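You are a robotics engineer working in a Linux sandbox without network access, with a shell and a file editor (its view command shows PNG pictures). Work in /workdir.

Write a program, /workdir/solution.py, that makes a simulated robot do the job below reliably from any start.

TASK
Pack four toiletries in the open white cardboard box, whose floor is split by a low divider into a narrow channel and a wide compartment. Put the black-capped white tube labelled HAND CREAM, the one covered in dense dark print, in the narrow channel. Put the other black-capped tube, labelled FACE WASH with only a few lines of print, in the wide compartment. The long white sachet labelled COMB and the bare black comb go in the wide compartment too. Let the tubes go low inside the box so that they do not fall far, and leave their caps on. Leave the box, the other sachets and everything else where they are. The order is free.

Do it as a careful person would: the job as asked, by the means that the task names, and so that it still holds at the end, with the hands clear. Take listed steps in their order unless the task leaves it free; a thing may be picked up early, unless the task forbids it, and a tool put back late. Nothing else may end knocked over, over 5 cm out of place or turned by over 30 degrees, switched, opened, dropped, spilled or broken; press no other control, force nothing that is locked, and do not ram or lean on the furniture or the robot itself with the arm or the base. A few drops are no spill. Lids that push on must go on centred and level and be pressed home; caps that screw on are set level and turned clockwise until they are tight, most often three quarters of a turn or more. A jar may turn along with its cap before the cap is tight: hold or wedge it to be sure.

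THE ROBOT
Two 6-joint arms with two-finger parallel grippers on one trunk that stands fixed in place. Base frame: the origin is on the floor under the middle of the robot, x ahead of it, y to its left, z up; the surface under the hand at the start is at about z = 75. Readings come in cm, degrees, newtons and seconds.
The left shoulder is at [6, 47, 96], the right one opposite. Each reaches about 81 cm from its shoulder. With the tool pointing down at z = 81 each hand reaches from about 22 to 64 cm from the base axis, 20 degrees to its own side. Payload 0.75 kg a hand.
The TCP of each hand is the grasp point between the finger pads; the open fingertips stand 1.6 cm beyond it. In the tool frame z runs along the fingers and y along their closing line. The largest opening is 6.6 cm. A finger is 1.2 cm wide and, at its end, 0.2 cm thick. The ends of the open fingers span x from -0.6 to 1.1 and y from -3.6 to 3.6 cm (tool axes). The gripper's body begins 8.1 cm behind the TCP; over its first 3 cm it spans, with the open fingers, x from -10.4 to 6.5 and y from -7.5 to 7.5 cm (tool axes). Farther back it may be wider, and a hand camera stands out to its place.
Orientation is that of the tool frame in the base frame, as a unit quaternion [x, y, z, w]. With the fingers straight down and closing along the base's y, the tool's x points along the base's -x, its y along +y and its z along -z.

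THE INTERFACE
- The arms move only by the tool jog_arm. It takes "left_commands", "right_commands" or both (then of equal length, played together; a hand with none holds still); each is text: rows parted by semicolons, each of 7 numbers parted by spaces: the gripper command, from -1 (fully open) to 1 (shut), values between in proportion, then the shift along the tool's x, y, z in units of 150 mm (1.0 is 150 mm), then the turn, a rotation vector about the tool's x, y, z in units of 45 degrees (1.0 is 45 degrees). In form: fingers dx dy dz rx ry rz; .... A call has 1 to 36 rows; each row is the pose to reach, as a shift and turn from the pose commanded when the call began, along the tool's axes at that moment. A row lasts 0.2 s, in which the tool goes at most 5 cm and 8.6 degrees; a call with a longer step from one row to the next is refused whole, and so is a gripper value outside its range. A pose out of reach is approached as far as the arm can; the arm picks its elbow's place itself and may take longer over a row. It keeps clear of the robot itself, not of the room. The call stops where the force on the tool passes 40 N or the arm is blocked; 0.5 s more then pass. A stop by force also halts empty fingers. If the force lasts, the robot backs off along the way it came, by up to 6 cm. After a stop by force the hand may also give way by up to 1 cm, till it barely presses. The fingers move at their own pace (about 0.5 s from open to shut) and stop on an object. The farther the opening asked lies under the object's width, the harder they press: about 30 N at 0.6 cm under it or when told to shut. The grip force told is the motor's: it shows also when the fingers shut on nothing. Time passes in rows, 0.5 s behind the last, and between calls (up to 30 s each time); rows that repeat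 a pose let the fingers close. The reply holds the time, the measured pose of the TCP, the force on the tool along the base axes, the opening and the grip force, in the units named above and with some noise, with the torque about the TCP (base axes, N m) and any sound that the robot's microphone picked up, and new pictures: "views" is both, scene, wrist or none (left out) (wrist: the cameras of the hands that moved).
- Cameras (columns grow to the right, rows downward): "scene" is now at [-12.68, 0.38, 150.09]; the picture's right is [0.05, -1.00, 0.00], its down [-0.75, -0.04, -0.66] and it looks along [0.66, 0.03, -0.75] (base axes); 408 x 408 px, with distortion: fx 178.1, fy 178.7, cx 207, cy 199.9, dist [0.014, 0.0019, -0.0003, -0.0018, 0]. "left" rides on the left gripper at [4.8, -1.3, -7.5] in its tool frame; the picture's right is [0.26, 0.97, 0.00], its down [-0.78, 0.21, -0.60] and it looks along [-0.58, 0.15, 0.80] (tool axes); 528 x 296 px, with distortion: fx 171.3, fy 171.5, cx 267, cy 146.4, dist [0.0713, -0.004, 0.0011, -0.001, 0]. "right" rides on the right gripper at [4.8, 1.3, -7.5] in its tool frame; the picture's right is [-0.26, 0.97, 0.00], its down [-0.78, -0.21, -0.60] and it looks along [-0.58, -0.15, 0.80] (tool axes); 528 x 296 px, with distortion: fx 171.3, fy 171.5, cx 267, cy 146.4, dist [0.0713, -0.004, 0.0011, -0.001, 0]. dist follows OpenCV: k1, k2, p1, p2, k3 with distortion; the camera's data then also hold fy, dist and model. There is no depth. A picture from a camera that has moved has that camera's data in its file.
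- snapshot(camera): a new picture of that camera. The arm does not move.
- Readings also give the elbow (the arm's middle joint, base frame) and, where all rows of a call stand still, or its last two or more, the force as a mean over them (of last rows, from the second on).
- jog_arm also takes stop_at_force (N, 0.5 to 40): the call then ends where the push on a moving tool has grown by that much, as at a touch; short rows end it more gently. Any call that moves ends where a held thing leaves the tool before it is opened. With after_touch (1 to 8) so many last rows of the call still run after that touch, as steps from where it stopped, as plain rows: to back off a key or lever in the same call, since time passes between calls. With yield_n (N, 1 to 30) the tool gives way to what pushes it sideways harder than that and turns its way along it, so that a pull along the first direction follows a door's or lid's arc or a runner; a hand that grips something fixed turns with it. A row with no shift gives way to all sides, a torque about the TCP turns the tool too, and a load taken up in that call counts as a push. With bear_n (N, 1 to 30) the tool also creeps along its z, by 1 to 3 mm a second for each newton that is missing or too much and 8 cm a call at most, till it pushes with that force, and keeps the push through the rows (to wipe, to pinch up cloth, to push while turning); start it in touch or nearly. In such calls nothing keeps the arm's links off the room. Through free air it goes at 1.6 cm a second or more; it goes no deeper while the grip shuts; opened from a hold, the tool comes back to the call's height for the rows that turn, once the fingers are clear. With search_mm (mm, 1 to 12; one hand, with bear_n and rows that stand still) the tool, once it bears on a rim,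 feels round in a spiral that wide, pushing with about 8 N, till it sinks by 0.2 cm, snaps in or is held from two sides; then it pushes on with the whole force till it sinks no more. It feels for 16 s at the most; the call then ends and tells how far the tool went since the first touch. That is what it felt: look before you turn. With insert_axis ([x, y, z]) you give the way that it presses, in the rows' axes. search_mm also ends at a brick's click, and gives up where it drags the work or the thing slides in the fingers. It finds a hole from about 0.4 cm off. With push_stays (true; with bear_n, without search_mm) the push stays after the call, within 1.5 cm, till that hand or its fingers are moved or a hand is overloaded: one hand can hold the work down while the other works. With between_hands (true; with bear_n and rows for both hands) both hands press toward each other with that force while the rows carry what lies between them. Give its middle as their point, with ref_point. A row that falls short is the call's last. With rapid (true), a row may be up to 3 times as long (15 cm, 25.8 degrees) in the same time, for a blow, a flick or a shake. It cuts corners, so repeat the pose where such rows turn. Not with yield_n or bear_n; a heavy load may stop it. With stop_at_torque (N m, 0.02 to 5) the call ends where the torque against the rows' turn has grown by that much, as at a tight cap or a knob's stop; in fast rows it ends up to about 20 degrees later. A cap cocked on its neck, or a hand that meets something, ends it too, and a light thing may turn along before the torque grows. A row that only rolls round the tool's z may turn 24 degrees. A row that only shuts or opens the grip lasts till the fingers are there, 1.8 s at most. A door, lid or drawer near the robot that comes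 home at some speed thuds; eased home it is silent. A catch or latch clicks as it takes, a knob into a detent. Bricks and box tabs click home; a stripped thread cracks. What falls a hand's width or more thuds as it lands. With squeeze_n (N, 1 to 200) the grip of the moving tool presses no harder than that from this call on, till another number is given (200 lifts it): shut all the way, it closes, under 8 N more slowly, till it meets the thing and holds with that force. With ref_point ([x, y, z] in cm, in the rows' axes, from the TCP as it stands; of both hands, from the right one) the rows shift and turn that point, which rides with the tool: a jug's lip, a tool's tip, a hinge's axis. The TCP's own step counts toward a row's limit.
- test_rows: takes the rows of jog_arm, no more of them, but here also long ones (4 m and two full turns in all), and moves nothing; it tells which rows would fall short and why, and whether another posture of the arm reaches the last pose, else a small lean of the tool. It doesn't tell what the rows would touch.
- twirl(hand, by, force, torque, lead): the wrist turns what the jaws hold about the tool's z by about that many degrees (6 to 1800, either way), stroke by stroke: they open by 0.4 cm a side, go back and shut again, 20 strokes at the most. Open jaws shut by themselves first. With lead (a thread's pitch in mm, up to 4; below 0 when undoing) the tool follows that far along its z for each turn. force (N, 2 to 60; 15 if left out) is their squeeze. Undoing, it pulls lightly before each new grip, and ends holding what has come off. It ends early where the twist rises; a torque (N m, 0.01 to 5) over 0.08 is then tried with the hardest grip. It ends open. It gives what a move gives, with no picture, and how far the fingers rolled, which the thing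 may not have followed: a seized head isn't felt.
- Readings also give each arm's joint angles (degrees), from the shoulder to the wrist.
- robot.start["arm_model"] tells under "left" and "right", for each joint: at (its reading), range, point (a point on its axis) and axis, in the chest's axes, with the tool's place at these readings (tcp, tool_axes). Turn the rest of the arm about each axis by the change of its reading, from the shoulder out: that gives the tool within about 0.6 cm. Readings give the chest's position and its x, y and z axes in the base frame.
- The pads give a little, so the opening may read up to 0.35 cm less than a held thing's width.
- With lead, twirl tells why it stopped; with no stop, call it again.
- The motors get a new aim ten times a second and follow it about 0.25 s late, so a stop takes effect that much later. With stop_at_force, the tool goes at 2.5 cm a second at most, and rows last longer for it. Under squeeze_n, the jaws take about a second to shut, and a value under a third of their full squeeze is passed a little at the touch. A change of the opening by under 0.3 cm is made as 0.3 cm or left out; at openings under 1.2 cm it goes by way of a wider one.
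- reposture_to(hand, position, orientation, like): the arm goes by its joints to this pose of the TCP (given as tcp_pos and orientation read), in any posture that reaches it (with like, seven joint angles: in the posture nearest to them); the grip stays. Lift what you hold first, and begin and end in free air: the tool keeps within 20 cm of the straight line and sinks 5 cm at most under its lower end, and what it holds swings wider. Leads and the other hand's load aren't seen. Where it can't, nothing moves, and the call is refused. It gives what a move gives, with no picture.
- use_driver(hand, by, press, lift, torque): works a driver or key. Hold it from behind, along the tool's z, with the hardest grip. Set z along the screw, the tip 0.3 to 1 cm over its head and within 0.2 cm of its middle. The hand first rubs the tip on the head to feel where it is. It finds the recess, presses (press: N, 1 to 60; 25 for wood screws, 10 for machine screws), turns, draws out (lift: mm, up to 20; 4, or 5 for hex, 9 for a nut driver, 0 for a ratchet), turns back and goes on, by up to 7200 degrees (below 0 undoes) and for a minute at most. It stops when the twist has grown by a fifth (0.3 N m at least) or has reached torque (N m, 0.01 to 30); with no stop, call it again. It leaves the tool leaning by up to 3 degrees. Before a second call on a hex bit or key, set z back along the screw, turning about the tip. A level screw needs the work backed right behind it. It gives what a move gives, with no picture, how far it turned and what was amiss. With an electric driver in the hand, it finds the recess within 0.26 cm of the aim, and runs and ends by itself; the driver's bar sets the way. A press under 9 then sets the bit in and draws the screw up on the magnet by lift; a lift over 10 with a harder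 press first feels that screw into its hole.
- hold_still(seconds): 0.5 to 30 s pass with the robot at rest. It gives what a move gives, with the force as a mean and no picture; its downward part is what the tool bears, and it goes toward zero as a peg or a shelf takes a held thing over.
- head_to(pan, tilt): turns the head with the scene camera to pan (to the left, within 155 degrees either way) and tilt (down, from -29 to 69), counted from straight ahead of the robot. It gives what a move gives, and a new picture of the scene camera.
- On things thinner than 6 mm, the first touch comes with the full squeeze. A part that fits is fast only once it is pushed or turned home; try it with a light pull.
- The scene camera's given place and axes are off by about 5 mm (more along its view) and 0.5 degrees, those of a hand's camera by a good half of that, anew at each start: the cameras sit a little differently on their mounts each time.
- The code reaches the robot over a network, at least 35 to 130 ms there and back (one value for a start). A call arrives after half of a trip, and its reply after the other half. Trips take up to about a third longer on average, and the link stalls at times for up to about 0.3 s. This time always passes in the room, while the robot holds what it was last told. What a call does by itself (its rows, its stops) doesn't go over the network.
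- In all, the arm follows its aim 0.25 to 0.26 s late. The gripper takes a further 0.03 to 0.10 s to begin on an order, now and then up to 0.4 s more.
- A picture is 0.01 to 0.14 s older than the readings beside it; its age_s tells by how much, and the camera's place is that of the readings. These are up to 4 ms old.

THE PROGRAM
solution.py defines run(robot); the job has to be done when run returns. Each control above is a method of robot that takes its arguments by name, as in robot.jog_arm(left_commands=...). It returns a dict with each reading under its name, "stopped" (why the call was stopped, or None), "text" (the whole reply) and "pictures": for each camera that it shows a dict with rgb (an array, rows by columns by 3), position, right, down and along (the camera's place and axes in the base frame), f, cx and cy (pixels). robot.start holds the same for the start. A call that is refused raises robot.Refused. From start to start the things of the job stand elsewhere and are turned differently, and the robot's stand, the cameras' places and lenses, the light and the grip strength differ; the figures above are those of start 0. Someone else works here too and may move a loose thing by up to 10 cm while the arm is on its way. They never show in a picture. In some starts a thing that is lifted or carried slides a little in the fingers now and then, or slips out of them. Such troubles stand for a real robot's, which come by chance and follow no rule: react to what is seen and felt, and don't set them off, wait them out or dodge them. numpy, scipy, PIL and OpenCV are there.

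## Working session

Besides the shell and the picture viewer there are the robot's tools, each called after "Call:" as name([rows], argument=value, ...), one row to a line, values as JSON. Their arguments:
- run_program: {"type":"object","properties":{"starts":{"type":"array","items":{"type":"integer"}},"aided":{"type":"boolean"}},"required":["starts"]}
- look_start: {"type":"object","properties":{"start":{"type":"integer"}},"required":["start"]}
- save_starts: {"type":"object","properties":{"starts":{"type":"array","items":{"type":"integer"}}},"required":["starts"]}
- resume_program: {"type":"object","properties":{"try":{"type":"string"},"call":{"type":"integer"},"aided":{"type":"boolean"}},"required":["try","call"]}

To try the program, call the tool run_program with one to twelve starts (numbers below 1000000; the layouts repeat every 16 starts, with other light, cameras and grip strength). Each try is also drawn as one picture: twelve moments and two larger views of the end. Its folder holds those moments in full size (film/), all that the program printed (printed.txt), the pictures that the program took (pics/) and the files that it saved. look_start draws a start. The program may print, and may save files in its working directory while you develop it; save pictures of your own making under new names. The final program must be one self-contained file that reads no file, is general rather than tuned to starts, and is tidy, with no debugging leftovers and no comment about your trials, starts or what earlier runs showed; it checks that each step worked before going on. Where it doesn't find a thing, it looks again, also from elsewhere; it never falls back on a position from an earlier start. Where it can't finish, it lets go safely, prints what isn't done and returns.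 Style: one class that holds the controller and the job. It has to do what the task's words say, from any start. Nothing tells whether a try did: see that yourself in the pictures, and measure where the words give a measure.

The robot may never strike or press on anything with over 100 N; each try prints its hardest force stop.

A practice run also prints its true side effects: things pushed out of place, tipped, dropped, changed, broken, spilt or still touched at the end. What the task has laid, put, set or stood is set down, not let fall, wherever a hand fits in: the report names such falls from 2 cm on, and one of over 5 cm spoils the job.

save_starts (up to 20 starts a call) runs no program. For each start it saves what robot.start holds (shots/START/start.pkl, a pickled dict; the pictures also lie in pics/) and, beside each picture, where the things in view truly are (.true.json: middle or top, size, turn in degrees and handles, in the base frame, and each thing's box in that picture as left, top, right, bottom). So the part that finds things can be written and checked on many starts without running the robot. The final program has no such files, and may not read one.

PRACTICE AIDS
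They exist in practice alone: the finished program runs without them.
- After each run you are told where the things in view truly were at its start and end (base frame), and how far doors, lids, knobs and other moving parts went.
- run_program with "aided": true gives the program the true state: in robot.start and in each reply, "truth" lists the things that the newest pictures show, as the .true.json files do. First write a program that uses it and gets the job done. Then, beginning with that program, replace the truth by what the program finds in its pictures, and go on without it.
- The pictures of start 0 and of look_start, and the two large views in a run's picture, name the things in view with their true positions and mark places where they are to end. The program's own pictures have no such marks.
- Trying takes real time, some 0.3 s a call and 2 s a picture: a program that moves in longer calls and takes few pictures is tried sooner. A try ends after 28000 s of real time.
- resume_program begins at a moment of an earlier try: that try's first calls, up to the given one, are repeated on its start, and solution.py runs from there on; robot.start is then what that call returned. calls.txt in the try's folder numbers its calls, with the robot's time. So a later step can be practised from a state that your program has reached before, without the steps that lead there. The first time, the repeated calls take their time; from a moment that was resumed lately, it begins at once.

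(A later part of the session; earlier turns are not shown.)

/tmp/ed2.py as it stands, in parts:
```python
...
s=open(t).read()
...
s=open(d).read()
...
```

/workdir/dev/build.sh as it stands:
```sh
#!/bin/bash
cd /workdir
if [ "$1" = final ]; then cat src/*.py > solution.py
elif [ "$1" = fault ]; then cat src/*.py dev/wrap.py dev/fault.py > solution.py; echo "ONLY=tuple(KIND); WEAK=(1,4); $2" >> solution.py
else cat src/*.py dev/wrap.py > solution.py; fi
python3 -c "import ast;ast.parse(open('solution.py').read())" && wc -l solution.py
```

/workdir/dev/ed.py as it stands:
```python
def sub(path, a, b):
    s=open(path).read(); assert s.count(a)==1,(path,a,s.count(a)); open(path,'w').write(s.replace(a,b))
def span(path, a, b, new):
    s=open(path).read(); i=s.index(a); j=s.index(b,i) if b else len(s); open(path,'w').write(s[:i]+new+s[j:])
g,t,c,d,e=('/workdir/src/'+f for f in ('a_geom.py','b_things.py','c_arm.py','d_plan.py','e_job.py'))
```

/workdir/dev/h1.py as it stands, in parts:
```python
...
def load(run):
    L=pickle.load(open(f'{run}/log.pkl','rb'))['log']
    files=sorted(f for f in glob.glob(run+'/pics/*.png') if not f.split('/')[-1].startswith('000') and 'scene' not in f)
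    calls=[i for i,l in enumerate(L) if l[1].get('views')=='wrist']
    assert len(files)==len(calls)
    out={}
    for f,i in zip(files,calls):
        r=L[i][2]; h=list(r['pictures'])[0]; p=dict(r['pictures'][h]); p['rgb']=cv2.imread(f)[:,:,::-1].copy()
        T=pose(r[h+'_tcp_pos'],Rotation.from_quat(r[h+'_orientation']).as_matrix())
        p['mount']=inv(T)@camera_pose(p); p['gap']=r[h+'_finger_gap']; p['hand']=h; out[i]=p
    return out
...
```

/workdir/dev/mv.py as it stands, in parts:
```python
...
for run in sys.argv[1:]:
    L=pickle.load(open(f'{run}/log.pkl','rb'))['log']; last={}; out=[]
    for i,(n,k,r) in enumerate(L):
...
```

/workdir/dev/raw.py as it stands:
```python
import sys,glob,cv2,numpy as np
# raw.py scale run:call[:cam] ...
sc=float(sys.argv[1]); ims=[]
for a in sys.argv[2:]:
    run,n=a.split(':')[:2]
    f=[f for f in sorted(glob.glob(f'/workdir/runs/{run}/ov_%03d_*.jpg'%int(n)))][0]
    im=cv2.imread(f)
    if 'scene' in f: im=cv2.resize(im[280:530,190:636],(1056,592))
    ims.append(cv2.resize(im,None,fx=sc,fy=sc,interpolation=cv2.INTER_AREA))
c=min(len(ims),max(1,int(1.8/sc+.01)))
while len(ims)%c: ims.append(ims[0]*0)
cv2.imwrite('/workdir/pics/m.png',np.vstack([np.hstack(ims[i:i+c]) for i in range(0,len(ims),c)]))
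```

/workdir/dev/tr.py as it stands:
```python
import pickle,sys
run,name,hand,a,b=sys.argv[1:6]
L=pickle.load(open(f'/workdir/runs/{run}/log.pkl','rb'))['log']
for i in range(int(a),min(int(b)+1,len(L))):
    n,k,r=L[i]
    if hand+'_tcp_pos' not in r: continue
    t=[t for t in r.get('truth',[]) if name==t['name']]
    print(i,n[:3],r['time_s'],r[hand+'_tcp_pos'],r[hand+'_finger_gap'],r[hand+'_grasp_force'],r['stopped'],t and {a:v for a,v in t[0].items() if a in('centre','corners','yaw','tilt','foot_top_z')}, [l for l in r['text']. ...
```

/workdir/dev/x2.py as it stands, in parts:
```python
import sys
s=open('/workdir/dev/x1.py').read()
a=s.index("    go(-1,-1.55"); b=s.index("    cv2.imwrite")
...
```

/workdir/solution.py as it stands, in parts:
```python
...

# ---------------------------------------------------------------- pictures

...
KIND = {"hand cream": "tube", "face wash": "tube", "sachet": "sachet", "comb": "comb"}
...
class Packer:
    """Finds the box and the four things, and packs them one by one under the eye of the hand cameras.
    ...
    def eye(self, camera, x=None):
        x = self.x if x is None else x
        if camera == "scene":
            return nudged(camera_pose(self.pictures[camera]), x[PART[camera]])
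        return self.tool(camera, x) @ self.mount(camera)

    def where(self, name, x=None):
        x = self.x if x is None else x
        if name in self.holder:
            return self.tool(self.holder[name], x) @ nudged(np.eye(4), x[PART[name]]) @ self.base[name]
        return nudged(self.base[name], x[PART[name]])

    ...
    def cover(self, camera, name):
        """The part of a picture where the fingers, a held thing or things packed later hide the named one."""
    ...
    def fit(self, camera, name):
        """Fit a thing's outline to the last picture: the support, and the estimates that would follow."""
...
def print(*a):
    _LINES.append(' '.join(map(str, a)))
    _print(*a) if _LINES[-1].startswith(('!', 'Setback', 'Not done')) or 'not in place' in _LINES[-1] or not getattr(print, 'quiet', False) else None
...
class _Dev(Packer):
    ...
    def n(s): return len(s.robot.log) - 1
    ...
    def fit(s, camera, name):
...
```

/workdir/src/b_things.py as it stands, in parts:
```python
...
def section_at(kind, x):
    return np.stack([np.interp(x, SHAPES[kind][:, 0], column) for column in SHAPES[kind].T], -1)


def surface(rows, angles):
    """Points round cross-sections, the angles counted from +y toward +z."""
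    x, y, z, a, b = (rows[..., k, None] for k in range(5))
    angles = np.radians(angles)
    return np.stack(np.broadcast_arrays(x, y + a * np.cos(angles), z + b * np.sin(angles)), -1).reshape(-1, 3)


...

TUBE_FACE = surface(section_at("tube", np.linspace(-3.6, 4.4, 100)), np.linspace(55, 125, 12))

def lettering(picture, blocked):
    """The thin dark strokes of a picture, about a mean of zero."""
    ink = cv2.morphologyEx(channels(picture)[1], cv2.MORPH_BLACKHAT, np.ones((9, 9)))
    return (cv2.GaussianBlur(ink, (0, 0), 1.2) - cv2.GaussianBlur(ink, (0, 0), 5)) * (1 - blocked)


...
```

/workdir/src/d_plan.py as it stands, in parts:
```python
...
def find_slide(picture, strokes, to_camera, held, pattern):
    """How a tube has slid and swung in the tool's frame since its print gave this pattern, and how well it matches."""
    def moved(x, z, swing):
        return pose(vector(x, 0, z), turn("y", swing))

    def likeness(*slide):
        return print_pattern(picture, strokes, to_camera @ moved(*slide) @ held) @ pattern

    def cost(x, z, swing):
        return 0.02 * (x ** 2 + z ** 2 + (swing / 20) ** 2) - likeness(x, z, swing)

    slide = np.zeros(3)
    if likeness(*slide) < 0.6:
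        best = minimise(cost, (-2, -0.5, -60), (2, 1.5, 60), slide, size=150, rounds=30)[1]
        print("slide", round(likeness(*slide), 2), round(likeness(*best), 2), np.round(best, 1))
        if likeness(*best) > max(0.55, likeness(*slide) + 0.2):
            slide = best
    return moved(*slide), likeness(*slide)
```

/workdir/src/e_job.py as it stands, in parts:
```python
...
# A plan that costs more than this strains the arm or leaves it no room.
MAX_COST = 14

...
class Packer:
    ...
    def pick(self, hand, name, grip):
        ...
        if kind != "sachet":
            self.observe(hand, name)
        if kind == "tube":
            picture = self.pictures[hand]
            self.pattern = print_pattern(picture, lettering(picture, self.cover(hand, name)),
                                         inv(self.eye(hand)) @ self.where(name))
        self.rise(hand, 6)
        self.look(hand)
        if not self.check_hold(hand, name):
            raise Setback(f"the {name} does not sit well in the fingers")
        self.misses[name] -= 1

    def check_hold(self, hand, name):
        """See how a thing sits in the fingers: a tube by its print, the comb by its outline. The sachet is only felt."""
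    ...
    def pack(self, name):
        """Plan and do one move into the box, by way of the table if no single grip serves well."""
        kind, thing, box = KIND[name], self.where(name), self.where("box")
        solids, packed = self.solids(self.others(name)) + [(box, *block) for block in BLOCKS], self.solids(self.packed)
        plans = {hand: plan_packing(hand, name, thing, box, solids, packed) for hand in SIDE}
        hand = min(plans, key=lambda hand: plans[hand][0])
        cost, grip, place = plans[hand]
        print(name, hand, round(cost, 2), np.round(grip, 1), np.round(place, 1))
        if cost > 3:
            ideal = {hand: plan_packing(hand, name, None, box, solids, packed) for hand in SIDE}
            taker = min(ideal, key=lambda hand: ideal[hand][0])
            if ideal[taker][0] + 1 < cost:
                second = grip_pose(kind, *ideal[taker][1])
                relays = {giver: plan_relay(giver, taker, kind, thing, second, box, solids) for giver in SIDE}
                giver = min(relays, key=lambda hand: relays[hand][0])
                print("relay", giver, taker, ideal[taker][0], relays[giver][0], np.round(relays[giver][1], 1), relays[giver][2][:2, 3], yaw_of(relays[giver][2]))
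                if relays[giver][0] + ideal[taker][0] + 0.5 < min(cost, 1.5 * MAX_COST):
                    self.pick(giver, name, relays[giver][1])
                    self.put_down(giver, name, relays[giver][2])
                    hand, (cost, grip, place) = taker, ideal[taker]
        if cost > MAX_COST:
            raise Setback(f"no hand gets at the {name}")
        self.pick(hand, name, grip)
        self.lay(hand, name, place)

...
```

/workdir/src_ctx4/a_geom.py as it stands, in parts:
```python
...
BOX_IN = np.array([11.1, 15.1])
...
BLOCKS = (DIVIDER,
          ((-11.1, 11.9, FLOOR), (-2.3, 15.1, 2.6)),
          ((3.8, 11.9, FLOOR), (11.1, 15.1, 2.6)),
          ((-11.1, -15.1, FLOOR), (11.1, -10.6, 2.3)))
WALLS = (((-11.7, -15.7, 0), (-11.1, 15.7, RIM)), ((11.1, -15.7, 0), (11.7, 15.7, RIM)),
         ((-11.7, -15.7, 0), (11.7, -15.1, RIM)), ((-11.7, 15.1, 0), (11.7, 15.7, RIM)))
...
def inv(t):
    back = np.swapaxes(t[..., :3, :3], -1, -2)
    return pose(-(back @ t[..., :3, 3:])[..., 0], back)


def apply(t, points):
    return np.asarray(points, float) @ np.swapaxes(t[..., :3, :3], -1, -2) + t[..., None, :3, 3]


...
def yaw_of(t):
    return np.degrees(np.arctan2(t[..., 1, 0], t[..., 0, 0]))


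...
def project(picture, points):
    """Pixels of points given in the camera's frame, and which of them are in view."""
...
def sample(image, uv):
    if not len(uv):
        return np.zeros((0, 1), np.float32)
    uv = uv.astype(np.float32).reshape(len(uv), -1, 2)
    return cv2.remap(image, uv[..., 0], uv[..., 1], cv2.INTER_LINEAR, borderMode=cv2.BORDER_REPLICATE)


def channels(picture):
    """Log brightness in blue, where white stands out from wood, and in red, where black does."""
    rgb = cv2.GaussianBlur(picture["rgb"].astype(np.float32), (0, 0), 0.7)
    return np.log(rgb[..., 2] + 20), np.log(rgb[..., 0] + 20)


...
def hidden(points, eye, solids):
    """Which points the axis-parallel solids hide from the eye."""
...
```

```bash
cd /workdir && cat > /tmp/ed4.py <<'EOF'
import sys; sys.path.insert(0,'/workdir/dev')
from ed import *
sub(t,'np.linspace(-3.6, 4.4, 100)), np.linspace(55, 125, 12))','np.linspace(-3.2, 4.4, 100)), np.linspace(68, 112, 8))')
sub(t,'return (cv2.GaussianBlur(ink, (0, 0), 1.2) - cv2.GaussianBlur(ink, (0, 0), 5)) * (1 - blocked)','return np.tanh((cv2.GaussianBlur(ink, (0, 0), 1.2) - cv2.GaussianBlur(ink, (0, 0), 5)) / 0.04) * (1 - blocked)')
sub(d,'if likeness(*slide) < 0.6:','if likeness(*slide) < 0.5:')
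sub(e,'        if not self.check_hold(hand, name):\n','        if not self.check_hold(hand, name) and self.misses[name] < 3:\n')
sub(e,'if relays[giver][0] + ideal[taker][0] + 0.5 < min(cost, 1.5 * MAX_COST):','if relays[giver][0] < MAX_RELAY_COST and relays[giver][0] + ideal[taker][0] + 0.5 < cost:')
sub(e,'MAX_COST = 14','MAX_COST, MAX_RELAY_COST = 14, 8')
EOF
python3 /tmp/ed4.py; dev/build.sh fault "COUNT=4; KINDS=('slide',); ONLY=('hand cream','comb','face wash'); WEAK=(1,5)"
```

```text
1576 solution.py
```

Call:
run_program(starts=[58,59,60,61,62,67], aided=true)

```text
start 58: the program ran to its end; ended at 357 s after 139 calls; force stops 0; side effects: none; picture: runs/024_start58/film.png
truly, at the start (base frame, cm): hand cream tube middle [27.0, 15.0, 75.9], turned -90.0 degrees; face wash tube middle [37.0, 4.1, 75.9], turned -92.0 degrees; comb sachet middle [32.0, -7.0, 75.5], turned 0.0 degrees; comb middle [31.1, -26.8, 75.2], turned -40.0 degrees; tube cap middle [21.8, 15.0, 76.3], turned -90.0 degrees; tube cap middle [42.2, 3.9, 76.3], turned -92.0 degrees; white box middle [56.2, 0.0, 82.5], turned -93.0 degrees
truly, at the end (base frame, cm): hand cream tube middle [31.5, 22.9, 75.9], turned -165.0 degrees; narrow box compartment top [56.6, 9.7, 75.3], turned -93.0 degrees; face wash tube middle [56.1, -3.7, 76.8], turned -11.0 degrees; wide box compartment top [56.0, -3.4, 75.3], turned -93.0 degrees; comb sachet middle [57.0, -5.8, 75.8]; comb middle [56.2, 0.1, 75.6], turned -100.0 degrees
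! faults {'hand cream': 'slide', 'comb': 'slide', 'face wash': 'slide'}
Setback: the hand cream slipped out.
Setback: no hand gets at the hand cream.
Setback: no hand gets at the hand cream.
Setback: no hand gets at the hand cream.
Setback: no hand gets at the hand cream.
Setback: no hand gets at the hand cream.
Setback: no hand gets at the hand cream.
Setback: no hand gets at the hand cream.
Setback: no hand gets at the hand cream.
Setback: no hand gets at the hand cream.
Setback: no hand gets at the hand cream.
Setback: no hand gets at the hand cream.
Not done: the hand cream is not in its compartment.

start 59: the program ran to its end; ended at 335 s after 151 calls; force stops 0; side effects: none; picture: runs/024_start59/film.png
truly, at the start (base frame, cm): hand cream tube middle [27.0, 25.0, 75.9], turned -90.0 degrees; narrow box compartment top [56.7, 19.9, 75.3], turned -93.0 degrees; face wash tube middle [37.0, 14.1, 75.9], turned -92.0 degrees; wide box compartment top [56.1, 6.8, 75.3], turned -93.0 degrees; comb sachet middle [32.0, 3.0, 75.5], turned 0.0 degrees; comb middle [38.7, -4.0, 75.2], turned 8.0 degrees; tube cap middle [42.2, 13.9, 76.3], turned -92.0 degrees; white box middle [56.2, 10.0, 82.5], turned -93.0 degrees; thick USB cable middle [67.0, 31.6, 75.9]
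truly, at the end (base frame, cm): hand cream tube middle [61.4, 19.5, 76.3], turned -89.0 degrees; narrow box compartment top [56.7, 20.0, 75.3], turned -93.0 degrees; face wash tube middle [56.2, 5.7, 76.3], turned -119.0 degrees; wide box compartment top [56.1, 6.9, 75.3], turned -93.0 degrees; comb sachet middle [56.1, 11.7, 75.8]; comb middle [56.7, 1.1, 75.6], turned -95.0 degrees
! faults {'hand cream': 'slide', 'comb': 'slide', 'face wash': 'slide'}
Setback: the hand cream slipped out.
Setback: no hand gets at the comb.
Setback: no hand gets at the comb.
Setback: no hand gets at the comb.
Setback: no hand gets at the comb.
Not done: the comb is not in its compartment.

start 60: the program ran to its end; ended at 448 s after 180 calls; force stops 3, the hardest at 40 N; side effects: none; picture: runs/024_start60/film.png
truly, at the start (base frame, cm): hand cream tube middle [37.0, 30.0, 75.9], turned -90.0 degrees; face wash tube middle [47.0, 19.1, 75.9], turned -92.0 degrees; comb sachet middle [42.0, 8.0, 75.5], turned 0.0 degrees; comb middle [45.3, -14.4, 75.2], turned 170.0 degrees; tube cap middle [31.8, 30.0, 76.3], turned -90.0 degrees; tube cap middle [52.2, 18.9, 76.3], turned -92.0 degrees
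truly, at the end (base frame, cm): hand cream tube middle [67.9, 29.0, 81.4], turned -170.0 degrees; narrow box compartment top [66.7, 24.9, 75.3], turned -93.0 degrees; face wash tube middle [67.7, 12.3, 76.6], turned -154.0 degrees; wide box compartment top [66.1, 11.8, 75.3], turned -93.0 degrees; comb sachet middle [67.1, 15.2, 75.7]; comb middle [66.3, 16.7, 76.1], turned -93.0 degrees
! faults {'face wash': 'slide', 'comb': 'slide', 'hand cream': 'slide'}
Setback: the hand cream slipped out.
Setback: no hand gets at the hand cream.
Setback: the hand cream is not where it was.
Setback: no hand gets at the hand cream.
Setback: no hand gets at the hand cream.
Setback: no hand gets at the hand cream.
Setback: no hand gets at the hand cream.
Setback: no hand gets at the hand cream.
Setback: no hand gets at the hand cream.
Setback: no hand gets at the hand cream.
Setback: no hand gets at the hand cream.
Setback: no hand gets at the hand cream.
Not done: the hand cream is not in its compartment.

start 61: the program ran to its end; ended at 241 s after 131 calls; force stops 0; side effects: none; picture: runs/024_start61/film.png
truly, at the start (base frame, cm): hand cream tube middle [27.0, 25.0, 75.9], turned -90.0 degrees; narrow box compartment top [56.7, 19.9, 75.3], turned -93.0 degrees; face wash tube middle [37.0, 14.1, 75.9], turned -92.0 degrees; comb sachet middle [32.0, 3.0, 75.5], turned 0.0 degrees; comb middle [42.1, -20.3, 75.2], turned 121.0 degrees; tube cap middle [21.8, 25.0, 76.3], turned -90.0 degrees; tube cap middle [42.2, 13.9, 76.3], turned -92.0 degrees; white box middle [56.2, 10.0, 82.5], turned -93.0 degrees
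truly, at the end (base frame, cm): hand cream tube middle [53.5, 19.8, 76.4], turned 83.0 degrees; narrow box compartment top [56.8, 20.0, 75.3], turned -93.0 degrees; face wash tube middle [58.7, 5.2, 76.3], turned -112.0 degrees; wide box compartment top [56.2, 6.9, 75.3], turned -93.0 degrees; comb sachet middle [56.4, 11.7, 75.8]; comb middle [56.2, 1.4, 75.6], turned -94.0 degrees
! faults {'face wash': 'slide', 'hand cream': 'slide', 'comb': 'slide'}
Setback: the hand cream slipped out.

start 62: the program ran to its end; ended at 273 s after 144 calls; force stops 0; side effects: none; picture: runs/024_start62/film.png
truly, at the start (base frame, cm): hand cream tube middle [32.0, 30.0, 75.9], turned -90.0 degrees; narrow box compartment top [61.7, 24.9, 75.3], turned -93.0 degrees; face wash tube middle [42.0, 19.1, 75.9], turned -92.0 degrees; comb sachet middle [37.0, 8.0, 75.5], turned 0.0 degrees; comb middle [47.2, -14.2, 75.2], turned -12.0 degrees; tube cap middle [26.8, 30.0, 76.3], turned -90.0 degrees; tube cap middle [47.2, 18.9, 76.3], turned -92.0 degrees
truly, at the end (base frame, cm): hand cream tube middle [59.4, 24.9, 76.3], turned -88.0 degrees; narrow box compartment top [61.7, 24.9, 75.3], turned -93.0 degrees; face wash tube middle [61.7, 12.2, 76.7], turned -112.0 degrees; wide box compartment top [61.1, 11.8, 75.3], turned -93.0 degrees; comb sachet middle [59.9, 13.2, 75.8]; comb middle [61.9, 16.1, 75.9], turned -92.0 degrees
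! faults {'hand cream': 'slide', 'comb': 'slide', 'face wash': 'slide'}
Setback: the sachet is not where it was laid.

start 67: the program ran to its end; ended at 652 s after 253 calls; force stops 0; side effects: none; picture: runs/024_start67/film.png
truly, at the start (base frame, cm): hand cream tube middle [32.0, 15.0, 75.9], turned -90.0 degrees; face wash tube middle [42.0, 4.1, 75.9], turned -92.0 degrees; comb sachet middle [37.0, -7.0, 75.5], turned 0.0 degrees; comb middle [44.4, -28.0, 75.2], turned -113.0 degrees; tube cap middle [26.8, 15.0, 76.3], turned -90.0 degrees; tube cap middle [47.2, 3.9, 76.3], turned -92.0 degrees
truly, at the end (base frame, cm): hand cream tube middle [63.4, 9.4, 76.5], turned 84.0 degrees; narrow box compartment top [61.7, 9.9, 75.3], turned -93.0 degrees; face wash tube middle [62.3, 11.1, 77.7], turned 100.0 degrees; wide box compartment top [61.1, -3.2, 75.3], turned -93.0 degrees; comb sachet middle [60.7, -2.0, 75.7]; comb middle [60.4, -0.7, 76.3], turned -85.0 degrees
! faults {'hand cream': 'slide', 'comb': 'slide', 'face wash': 'slide'}
Setback: the hand cream slipped out.
Setback: no hand gets at the hand cream.
Setback: no hand gets at the hand cream.
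Setback: no hand gets at the hand cream.
Setback: the face wash slipped out.
Setback: the hand cream has not come to rest in its compartment.
Setback: no hand gets at the face wash.
Setback: no hand gets at the face wash.
Setback: no hand gets at the face wash.
Setback: no hand gets at the face wash.
Setback: no hand gets at the face wash.
Setback: no hand gets at the face wash.
Setback: no hand gets at the face wash.
Setback: no hand gets at the face wash.
Not done: the face wash is not in its compartment.
```

```bash
cd /workdir && grep -A22 FAULT runs/024_start58/notes.txt | cut -c1-150 | head -26; echo; grep -B12 -m1 'no hand gets at the comb' runs/024_start59/notes.txt | cut -c1-150; echo; grep -B6 -A8 -m1 'sachet is not where' runs/024_start62/notes.txt | cut -c1-150; echo; grep -E 'FAULT|Setback|^(hand cream|face wash|sachet|comb) (left|right)|^slide' runs/024_start67/notes.txt | cut -c1-100 | head -26
```

```text
FAULT slide hand cream at 22 [30.8 16.  95.5]
  [24] STOP stopped in row 1 (left hand): the held thing left the tool; the commanded pose is now the measured one [57.3, 6.3, 0.0, 103.1, -12.9, 65.3
Setback: the hand cream slipped out.
  [29] fit left box sup 0.72 n 137 at [57.3   0.25 82.5 ] -2.3 moved 0.33 0.7 err [1.1  0.25 0.  ] tilt 0 
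  [29] fit left hand cream sup 0.70 n 93 at [55.6  13.31 76.03] 1.6 moved 2.57 3.4 err [24.1  -9.59  0.13] tilt 86 
  [29] fit left hand cream sup 0.54 n 99 at [54.92 13.45 76.06] 174.1 moved 2.11 5.0 err [23.42 -9.45  0.16] tilt 86 
hand cream left 127.54 [-3.2 42.   0. ] [ 3.5  9.9  0.5  8.4 23.   1.9]
relay left left 3.7322013447700595 120.12843445460562 [-3.2 42.   0. ] [33.26593238 13.35135941] 24.559522346673678
Setback: no hand gets at the hand cream.
  [31] fit left box sup 0.67 n 105 at [56.91 -0.28 82.5 ] -2.6 moved 0.10 0.2 err [ 0.71 -0.28  0.  ] tilt 0 
  [31] fit left hand cream sup 0.77 n 99 at [55.76 13.24 76.02] 2.8 moved 0.17 1.3 err [24.26 -9.66  0.12] tilt 86 
  [31] fit left hand cream sup 0.58 n 99 at [55.05 13.35 76.03] 173.7 moved 0.60 8.1 err [23.55 -9.55  0.13] tilt 86 
hand cream left 121.0 [-3.1 42.   0. ] [ 3.4 10.1  0.9  8.5 23.   1.8]
relay left left 3.6800485756438412 113.04208856925672 [-3.1 42.   0. ] [33.12288285 13.21736989] 45.56725640010205
Setback: no hand gets at the hand cream.
  [33] fit left box sup 0.74 n 101 at [56.9  -0.28 82.5 ] -2.6 moved 0.03 0.1 err [ 0.7  -0.28  0.  ] tilt 0 
  [33] fit left hand cream sup 0.81 n 99 at [55.83 13.18 76.  ] 3.6 moved 0.08 1.6 err [24.33 -9.72  0.1 ] tilt 86 
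  [33] fit left hand cream sup 0.54 n 99 at [55.05 13.31 76.01] 174.3 moved 0.76 8.7 err [23.55 -9.59  0.11] tilt 86 
hand cream left 113.4 [-2.9 42.   0. ] [ 3.2 10.  -0.1  9.3 23.4  2. ]
relay left left 3.5999393767737384 104.82302743218958 [-3. 42.  0.] [30.67789994 13.23982516] -125.46712402545093
Setback: no hand gets at the hand cream.
  [35] fit left box sup 0.67 n 48 at [56.94 -0.3  82.5 ] -2.6 moved 0.22 0.2 err [ 0.74 -0.3   0.  ] tilt 0 
  [35] fit left sachet sup 0.87 n 138 at [32.49 -7.22 75.44] 90.5 moved 0.94 0.6 err [ 0.49 -0.22 -0.06] tilt 0 
--
FAULT slide comb at 75 [55.2 -2.4 94.4]
  [79] fit right comb sup 0.87 n 55 at [55.09 -1.65 92.5 ] -11.4 moved 0.09 0.3 err [ 0.49 -0.35 -0.  ] tilt 30 hand [ 0.1 -0.  -0.   0.1  0.3  0.1]

  [133] fit left hand cream sup 0.63 n 99 at [50.53 20.02 75.66] 176.9 moved 0.26 5.6 err [-10.87   0.52  -0.64] tilt 86 
  [133] fit left sachet sup 0.84 n 101 at [56.06 11.37 75.6 ] 178.0 moved 0.20 1.2 err [-0.04 -0.33 -0.2 ] tilt None 
  [133] fit left comb sup 0.90 n 109 at [56.41 -0.81 76.08] -3.2 moved 2.43 6.0 err [-0.29 -1.91  0.48] tilt 0 
  [133] fit left face wash sup 0.82 n 99 at [56.19  5.78 76.31] 149.3 moved 0.24 3.6 err [-0.01  0.08  0.01] tilt 86 
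unseen []
  [135] fit left box sup 0.75 n 183 at [56.29 10.1  82.5 ] -2.4 moved 0.11 0.2 err [-0.01  0.   -0.  ] tilt 0 
  [135] fit left comb sup 0.72 n 124 at [55.93 -1.07 76.13] -3.5 moved 0.59 0.6 err [-0.77 -2.17  0.53] tilt 0 
  [135] fit left comb sup 0.76 n 124 at [56.7  -0.51 76.01] -1.3 moved 0.44 3.1 err [-0.   -1.61  0.41] tilt 0 
  [135] fit left comb sup 0.75 n 124 at [55.96 -0.82 76.09] 178.8 moved 0.47 2.2 err [-0.74 -1.92  0.49] tilt 0 
  [135] fit left comb sup 0.78 n 124 at [55.95 -1.03 76.13] 177.0 moved 0.55 0.4 err [-0.75 -2.13  0.53] tilt 0 
comb left 109.51 [ 3.4 42.   1. ] [  1.9  -2.2 151.9 -16.   26.6   0. ]
relay right left 1.17540016197342 102.14384736476333 [ 4.6 31.1  1. ] [36.18664028 -5.99901965] 147.3957589274522
Setback: no hand gets at the comb.

  [54] settle 1 calls, goal [61.3 15.1 78.6] miss [-0.06  0.13 -0.29  0.01  0.27  0.12] F [-22.1, 14.8, 4.3] gap 0.18 33.5
down [ 0.08 -0.06  0.52 -0.28 -0.4  -0.28]
  [58] fit left box sup 0.91 n 116 at [61.4  14.61 82.5 ] -2.5 moved 0.05 0.1 err [ 0.1  -0.39  0.  ] tilt 0 
  [58] fit left sachet sup 0.41 n 98 at [63.15 15.64 75.9 ] -4.6 moved 1.97 4.6 err [ 3.25  2.44 -0.3 ] tilt None 
  [60] fit left box sup 0.92 n 179 at [61.35 14.62 82.5 ] -2.5 moved 0.18 0.2 err [ 0.05 -0.38  0.  ] tilt 0 
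  [60] fit left sachet sup 0.48 n 138 at [63.   15.6  75.84] -3.8 moved 1.82 5.3 err [ 3.1   2.4  -0.36] tilt None 
Setback: the sachet is not where it was laid.
  [62] fit left box sup 0.88 n 180 at [61.34 14.62 82.5 ] -2.5 moved 0.03 0.0 err [ 0.04 -0.38  0.  ] tilt 0 
  [62] fit left sachet sup 0.48 n 138 at [62.44 15.63 75.97] -3.4 moved 1.36 8.8 err [ 2.54  2.43 -0.23] tilt None 
  [64] fit scene box sup 0.68 n 546 at [61.39 14.6  82.5 ] -2.3 moved 0.66 0.8  
  [64] fit scene box sup 0.61 n 547 at [61.4 14.6 82.5] 177.8 moved 0.71 0.9  
sightings scene sachet [[0.44, 44.8, 18.8, 180.0], [0.34, 70.3, 48.2, 140.0], [0.31, 66.7, 47.0, 160.0]]
  [66] fit left box sup 0.80 n 327 at [61.23 14.63 82.5 ] -2.5 moved 0.15 0.4 err [-0.07 -0.37 -0.  ] tilt 0 
sightings left sachet [[0.28, 38.8, -7.27, 355.0], [0.24, 44.2, -6.97, 65.0], [0.21, 69.4, 46.43, 145.0]]
sightings left sachet [[0.64, -0.9, -1.9, 135.0], [0.55, -4.8, 11.9, 180.0], [0.49, -3.6, 0.8, 135.0]]

hand cream left 7.13 [3.4 0.4 0. ] [ -0.3   9.9  -1.  -51.7  17.6   0. ]
FAULT slide hand cream at 22 [ 40.4  14.5 103.2]
slide 0.16 0.35 [-0.1  0.7  1.5]
slide 0.11 0.38 [0.1 0.2 9.5]
Setback: the hand cream slipped out.
hand cream left 50.99 [ 3.4 19.8  0. ] [ -1.3   9.9  -0.3 -30.6  17.5   2. ]
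Setback: no hand gets at the hand cream.
hand cream left 42.75 [ 3.2 32.1  0. ] [ -2.3   9.9   1.  -10.9  14.3   1.9]
Setback: no hand gets at the hand cream.
hand cream right 124.53 [-3.2  1.3  1. ] [ -1.9   9.9 181.   60.  -35.    2. ]
Setback: no hand gets at the hand cream.
sachet right 2.77 [-0.3 20.9  1. ] [ -0.5  -1.5 180.    1.8 -29.9   0. ]
comb right 3.37 [ 1.4 25.4  0. ] [-0.3 -1.6  9.2 -6.5 24.4  0.1]
FAULT slide comb at 110 [ 45.  -28.7  95.7]
face wash left 1.93 [ 3.4 11.2  0. ] [ -2.3   1.3  -0.  -19.2 -30.    0. ]
FAULT slide face wash at 137 [40.4  6.8 98.2]
Setback: the face wash slipped out.
hand cream left 9.23 [  3.4 -20.6   0. ] [ -1.1  10.1  -0.5 -53.5   8.1   0.6]
Setback: the hand cream has not come to rest in its compartment.
face wash left 43.83 [-3.2 29.   1. ] [ -2.9   0.2 163.    8.6  28.2   0.7]
Setback: no hand gets at the face wash.
face wash left 53.14 [ -3.2 -39.6   1. ] [  3.   -3.8 -62.7  -3.3  19.8   2. ]
Setback: no hand gets at the face wash.
face wash left 51.82 [ 3.4 31.9  0. ] [ -2.4   0.7 -16.3  -5.9 -27.8   1.6]
Setback: no hand gets at the face wash.
face wash left 66.62 [ 3.4 25.4  0. ] [ -2.7   0.6 -16.5 -12.1 -27.    0.5]
```

```bash
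cd /workdir && ls runs/024_start67/ov* | sed 's/.*ov_//; s/.jpg//' | tr '\n' ' '; python3 dev/raw.py 0.6 024_start58:29 024_start59:133 024_start62:60 024_start67:23 024_start67:26 024_start60:178 2>&1 | tail -1; ls runs/024_start60/ov* | tail -3; python3 dev/tr.py 024_start67 'hand cream tube' left 19 33 | cut -c1-200
```

```text
003_scene 005_left 007_left 009_left 011_left 013_left 015_left 019_left 026_left 028_left 035_left 037_scene 039_left 041_left 043_left 045_left 047_left 049_left 051_scene 053_left 055_left 057_left 059_scene 061_left 063_left 065_left 067_left 069_left 071_left 074_right 076_right 078_right 080_right 090_right 092_right 097_right 099_right 101_right 103_right 107_right 109_right 114_right 117_right 122_right 124_right 127_left 129_left 134_left 144_left 146_left 148_scene 150_right 152_scene 154_left 157_right 159_right 165_right 175_left 177_left 183_left 187_left 189_left 194_left 196_left 198_left 200_scene 202_left 204_left 207_right 209_right 211_right 213_right 216_left 218_scene 220_left 222_left 225_right 227_right 229_right 231_right 233_right 236_left 238_left 240_left 242_left 244_scene 246_left 248_left 250_left 252_left IndexError: list index out of range
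runs/024_start60/ov_175_left.jpg
runs/024_start60/ov_177_left.jpg
runs/024_start60/ov_179_left.jpg
19 jog 39.3 [35.55, 15.52, 76.63] 3.19 21.6 None {'centre': [31.9, 15.1, 75.9], 'yaw': -88.0, 'tilt': 86, 'foot_top_z': [74.4, 77.4]} []
20 jog 41.1 [35.71, 15.29, 82.84] 3.16 20.5 None {'centre': [32.1, 14.9, 82.1], 'yaw': -88.0, 'tilt': 86, 'foot_top_z': [80.6, 83.6]} []
21 jog 41.9 [35.74, 15.27, 82.89] 3.16 20.6 None {'centre': [32.1, 14.8, 82.2], 'yaw': -88.0, 'tilt': 86, 'foot_top_z': [80.7, 83.7]} []
22 jog 44.4 [40.4, 14.51, 103.2] 3.16 20.8 None {'centre': [37.0, 14.1, 102.0], 'yaw': -86.0, 'tilt': 95, 'foot_top_z': [100.4, 103.6]} []
23 jog 45.6 [40.63, 14.49, 103.23] 3.43 5.2 None {'centre': [40.9, 14.3, 98.5], 'yaw': -91.0, 'tilt': 175, 'foot_top_z': [93.4, 103.6]} []
24 jog 46.6 [40.63, 14.49, 103.23] 3.16 22.3 None {'centre': [40.8, 14.3, 98.5], 'yaw': -91.0, 'tilt': 175, 'foot_top_z': [93.4, 103.6]} []
25 jog 49.0 [60.61, 11.43, 100.25] 3.16 22.2 None {'centre': [63.7, 12.1, 97.2], 'yaw': -84.0, 'tilt': 141, 'foot_top_z': [92.1, 102.2]} []
26 jog 49.7 [60.62, 11.43, 100.23] 3.16 22.3 None {'centre': [63.7, 12.1, 97.1], 'yaw': -84.0, 'tilt': 141, 'foot_top_z': [92.1, 102.1]} []
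27 jog 52.4 [61.95, 10.42, 89.94] 3.16 22.6 None {'centre': [65.0, 11.1, 86.8], 'yaw': -83.0, 'tilt': 141, 'foot_top_z': [81.8, 91.8]} []
28 jog 53.2 [61.96, 10.41, 89.95] 3.16 22.4 None {'centre': [65.0, 11.1, 86.8], 'yaw': -83.0, 'tilt': 141, 'foot_top_z': [81.8, 91.8]} []
29 jog 55.3 [62.52, 9.81, 85.55] 3.13 22.3 None {'centre': [65.9, 10.4, 82.8], 'yaw': -84.0, 'tilt': 135, 'foot_top_z': [78.0, 87.5]} []
30 jog 56.5 [62.25, 9.79, 85.32] 3.13 21.7 None {'centre': [65.7, 10.4, 82.6], 'yaw': -84.0, 'tilt': 133, 'foot_top_z': [77.9, 87.3]} []
31 jog 57.6 [62.3, 9.86, 84.39] 0.0 18.0 stopped in row 3 (left hand): the held thing left the tool; the commanded pose is now the measured one {'centre': [63.4, 9.3, 76.6], 'yaw': 85.0, 'tilt': 89, '
32 rep 58.4 [62.3, 9.87, 84.4] 0.0 18.3 None {'centre': [63.4, 9.3, 76.5], 'yaw': 84.0, 'tilt': 89, 'foot_top_z': [74.4, 78.6]} []
33 jog 60.2 [62.3, 9.87, 84.4] 0.0 18.1 None {'centre': [63.4, 9.3, 76.5], 'yaw': 84.0, 'tilt': 89, 'foot_top_z': [74.4, 78.6]} []
```

```bash
cd /workdir && python3 dev/raw.py 0.6 024_start58:29 024_start59:133 024_start62:60 024_start67:26 024_start67:35 024_start67:41 024_start67:45 024_start67:252 024_start60:179
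```

```text
(no output)
```

View /workdir/pics/m.png

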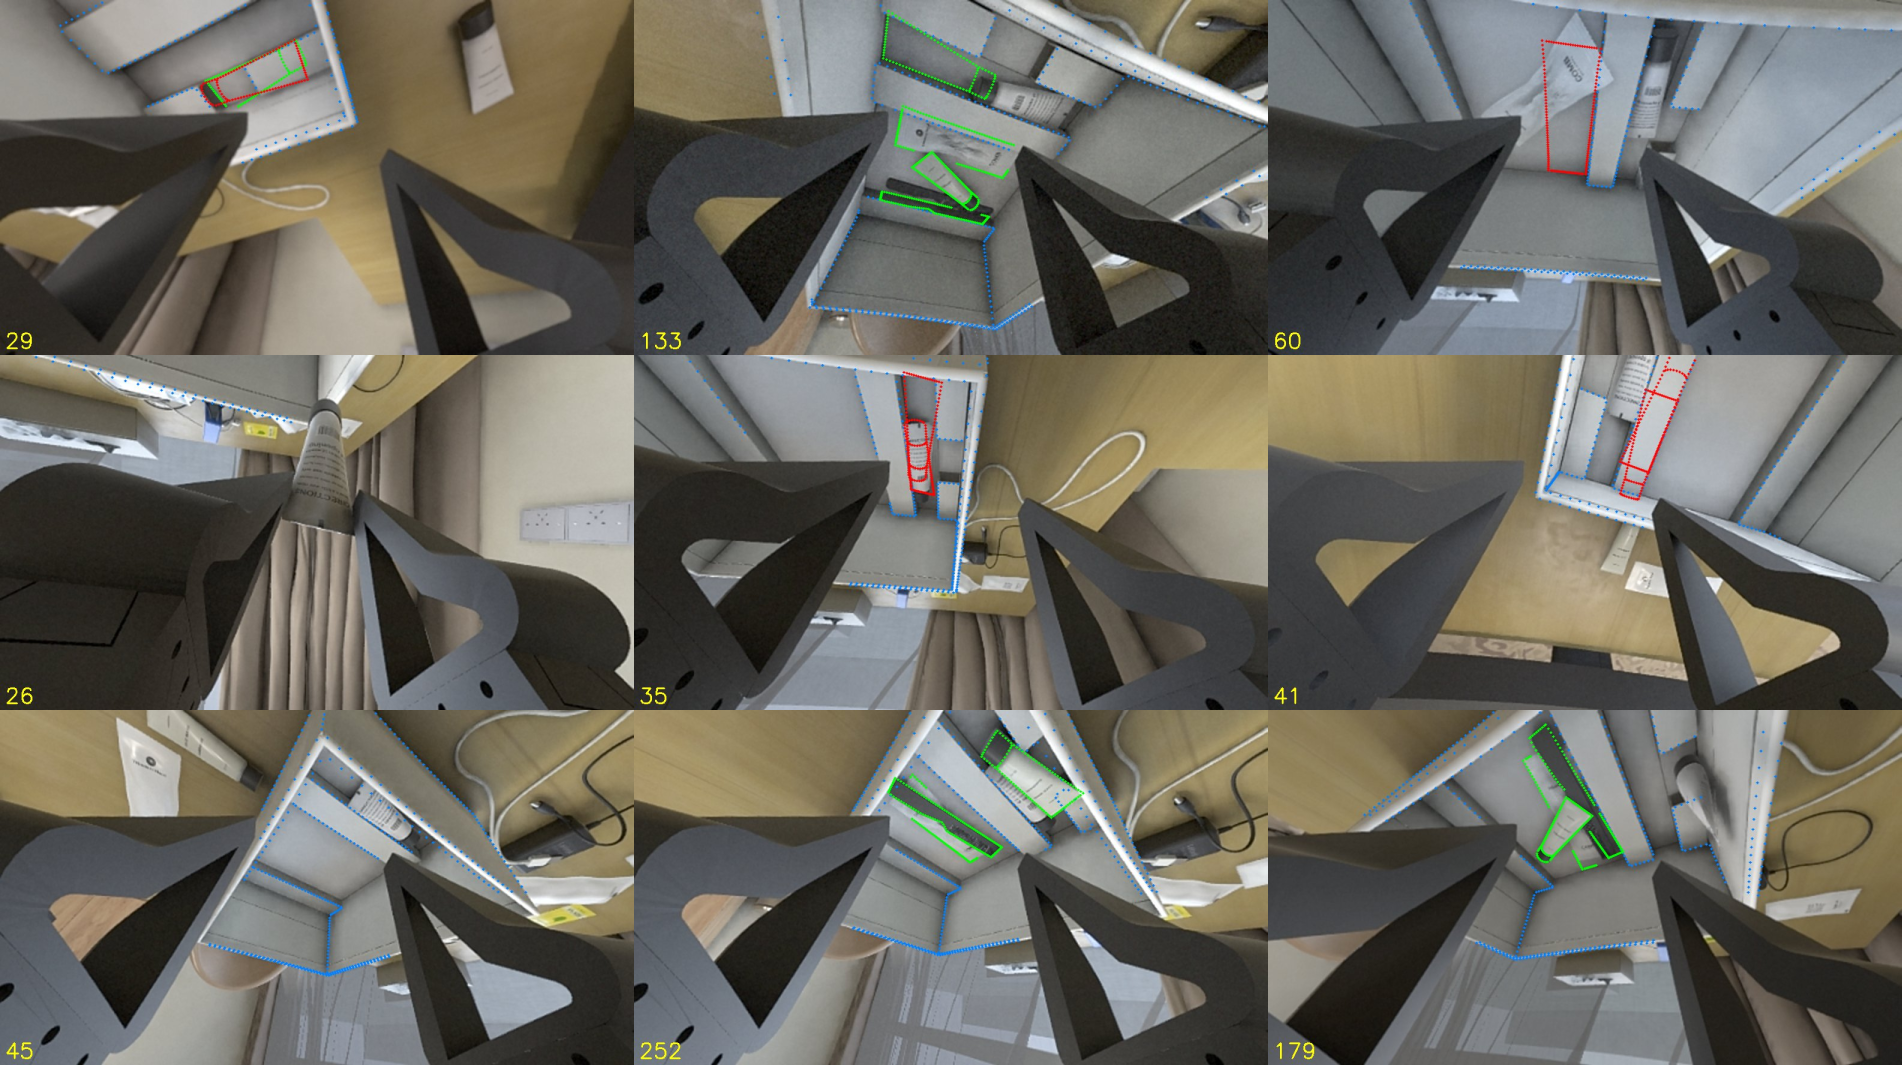

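```bash
cd /workdir && cat > dev/replay.py <<'EOF'
# replay a logged run through the solution.py that made it, collecting every fit
import sys,glob,pickle,os,cv2,numpy as np,importlib.util
run=os.path.abspath(sys.argv[1]); src=os.path.abspath(sys.argv[2])
spec=importlib.util.spec_from_file_location('S',src); S=importlib.util.module_from_spec(spec); spec.loader.exec_module(S)
L=pickle.load(open(f'{run}/log.pkl','rb'))['log']
files=sorted(f for f in glob.glob(run+'/pics/*.png') if not os.path.basename(f).startswith('000'))
class End(BaseException): pass
class R:
    class Refused(Exception): pass
    def __init__(s): s.start=L[0][2]; s.i=0; s.f=iter(files)
    def __getattr__(s,name):
        def call(**k):
            s.i+=1
            if s.i>=len(L) or L[s.i][0]!=name or set(L[s.i][1])!=set(k): raise End
            r=dict(L[s.i][2]); r['pictures']={c:{**p,'rgb':cv2.imread(next(s.f))[:,:,::-1].copy()} for c,p in r.get('pictures',{}).items()}
            return r
        return call
F=[]; fit=S.Packer.fit
def myfit(s,camera,name):
    sup,x,cov=fit(s,camera,name)
    if camera!='scene' and name!='box' and sup>.4:
        W=s.where(name,x); T=[t for t in s.now.get('truth',[]) if t['name'].replace(' tube','').replace('comb sachet','sachet') in ([name] if S.KIND[name]!='tube' else ['hand cream','face wash'])]
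        F.append(dict(run=run[-12:],n=s.n(),name=name,sup=sup,pic=s.pictures[camera],eye=s.eye(camera,x),W=W,box=s.where('box',x),cover=s.cover(camera,name).astype(np.uint8),truth=T,held=name in s.holder,over=name in s.overturned))
    return sup,x,cov
S.Packer.fit=myfit
os.makedirs('/tmp/rp',exist_ok=True); os.chdir('/tmp/rp'); r=R(); S._print=lambda *a:None
try: S.run(r)
except End: pass
print(run[-12:],r.i,len(L)-1,len(F)); pickle.dump(F,open('/tmp/rp/%s.pkl'%os.path.basename(run),'wb'))
EOF
cp solution.py /tmp/sol024.py; ls -d runs/024* | OMP_NUM_THREADS=1 xargs -P2 -I{} python3 dev/replay.py {} /tmp/sol024.py
```

```text
/024_start59 151 151 64
/024_start58 139 139 53
/024_start61 131 131 36
/024_start62 144 144 38
/024_start60 180 180 66
/024_start67 253 253 86
```

```bash
cd /workdir && cat > dev/k1.py <<'EOF'
import sys,glob,pickle
exec(''.join(open(f).read() for f in sorted(glob.glob('/workdir/src/*.py'))))
np.set_printoptions(precision=2,suppress=True,linewidth=200)
F=[f for p in sorted(glob.glob('/tmp/rp/*.pkl')) for f in pickle.load(open(p,'rb'))]
def label(f):
    c=apply(f['W'],[(0,0,.5)])[0]; best=9
    for t in f['truth']:
        e=np.linalg.norm((c-t['centre'])[:2]); 
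        if KIND[f['name']]!='sachet' and 'yaw' in t:
            dy=(yaw_of(f['W'])-(t['yaw']+90+(180 if t['name'].startswith('face') and 0 else 0))+90)%180-90; e+=abs(dy)/20
        best=min(best,e)
    return best
def tone(f,pts):
    p=f['pic']; T=inv(f['eye'])@f['W']; uv,seen=project(p,apply(T,pts)); seen&=sample(f['cover'].astype(np.float32),uv)[:,0]<.5
    tb=inv(f['box'])@f['W']; seen&=~hidden(apply(tb,pts),(inv(f['box'])@f['eye'])[:3,3],WALLS+BLOCKS)
    return np.median(sample(channels(p)[1],uv)[seen]) if seen.mean()>.2 else np.nan
def dark(f):
    k=KIND[f['name']]
    if k=='tube':
        return tone(f,surface(section_at(k,np.linspace(-3.5,4,20)),np.linspace(60,120,5)))-tone(f,surface(section_at(k,np.linspace(-5.8,-4.6,6)),np.linspace(60,120,5)))
    x=np.linspace(-8,8,30)
    ring=np.vstack([np.c_[x,0*x+y,0*x] for y in(-2,2)])
    return tone(f,ring)-tone(f,np.vstack([np.c_[x,0*x+y,0*x+.4] for y in (-.3,0,.3)]))
for k in('tube','comb'):
  for inside in (0,1):
    G=[f for f in F if KIND[f['name']]==k and not f['held'] and f['sup']>=.5 and np.all(np.abs((inv(f['box'])@f['W'])[:2,3])<BOX_IN)==inside]
    for nm,sel in(('true',lambda e:e<1.6),('false',lambda e:e>=1.6)):
        v=sorted([(round(float(dark(f)),2),round(f['sup'],2)) for f in G if sel(label(f))],key=lambda a:np.nan_to_num(a[0],nan=9))
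        print(k,'inside' if inside else 'table',nm,' '.join('%.2f(%d)'%(a,10*b) for a,b in v)); print()
EOF
python3 dev/k1.py
```

```text
Traceback (most recent call last):
  File "/workdir/dev/k1.py", line 26, in <module>
    G=[f for f in F if KIND[f['name']]==k and not f['held'] and f['sup']>=.5 and np.all(np.abs((inv(f['box'])@f['W'])[:2,3])<BOX_IN)==inside]
                            ~^^^^^^^^
TypeError: string indices must be integers, not 'str'
```

```bash
cd /workdir && sed -i "s#/tmp/rp/\*.pkl#/tmp/rp/0*.pkl#" dev/k1.py && python3 dev/k1.py
```

```text
tube table true 0.01(5) 0.04(5) 0.19(5) 0.22(5) 0.93(8) 0.94(7) 0.94(7) 0.95(8) 0.95(8) 0.97(8) 0.98(7) 0.98(6) 1.01(7) 1.02(8) 1.03(9) 1.03(8) 1.06(6) 1.11(9) 1.18(6) 1.18(8) 1.20(7) 1.22(6) 1.24(8) 1.25(6) 1.26(7) 1.26(7) 1.32(8) 1.33(7) 1.35(7) 1.37(8) 1.37(7) 1.38(6) 1.38(8) nan(9) nan(10) nan(9) nan(9) nan(9) nan(9) nan(9) nan(9) nan(9) nan(9) nan(9) nan(9) nan(9) nan(9) nan(8)

tube table false 0.25(5) 0.94(8) 1.06(8) 1.30(8)

tube inside true 0.88(7) 0.88(7) 0.90(8) 0.97(7) 1.01(5) 1.05(8) 1.06(8) 1.06(8) 1.06(9) 1.06(8) 1.08(9) 1.08(9) 1.08(9) 1.08(8) 1.10(9) 1.10(8) 1.12(8) 1.15(8) 1.16(8) 1.17(8) 1.17(8) 1.24(9) nan(9) nan(9)

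tube inside false -0.09(5) -0.05(6) -0.04(6) -0.02(5) 0.10(5) 0.14(5) 0.15(5) 0.18(5) 0.23(5) 0.28(6) 0.36(5) 0.54(5) 0.57(6) 0.60(6) 0.60(5) 0.67(5) 0.74(8) 0.75(5) 0.76(5) 0.76(5) 0.77(5) 0.78(5) 0.79(6) 0.80(7) 0.80(7) 0.82(5) 0.84(5) 0.84(7) 1.07(5) nan(7) nan(7) nan(8) nan(7) nan(7) nan(9) nan(9) nan(9) nan(6) nan(9) nan(8) nan(7) nan(7) nan(6) nan(5) nan(6) nan(5) nan(6) nan(7) nan(8) nan(6) nan(8) nan(7) nan(5) nan(6) nan(6) nan(5)

comb table true 0.57(5) 0.57(8) 0.58(7) 0.58(9) 0.61(6) 0.61(9) 0.61(9) 0.62(7) 0.63(6) 0.64(9) 0.64(9) 0.66(9) 0.68(8) 0.74(9) 0.76(8) 0.76(7) 0.76(5) 0.77(8) 0.77(6) 0.78(7) 0.84(7) 0.85(8) 0.86(9) 0.87(9) 0.87(9) 0.93(9) 0.96(9) 0.96(8) 0.97(9) 0.99(9) 1.08(9) 1.09(9) 1.09(9) 1.09(9) 1.10(9) 1.12(9)

comb table false 0.73(8) 0.75(6) 0.75(6) 0.78(9)

comb inside true 0.13(9) 0.63(8) 0.63(9) 0.65(9) 0.72(6) 0.73(8) 0.74(8) 0.77(8) 0.87(9) 0.93(9) 0.94(10) 0.96(9) 0.97(10) 0.98(10) 0.98(9) 1.15(9)

comb inside false -0.00(9) 0.04(7) 0.18(7) 0.96(9) nan(7) nan(7) nan(7) nan(6) nan(7) nan(7) nan(5) nan(7) nan(7) nan(8) nan(6) nan(9) nan(6) nan(7) nan(9) nan(6) nan(5)
```

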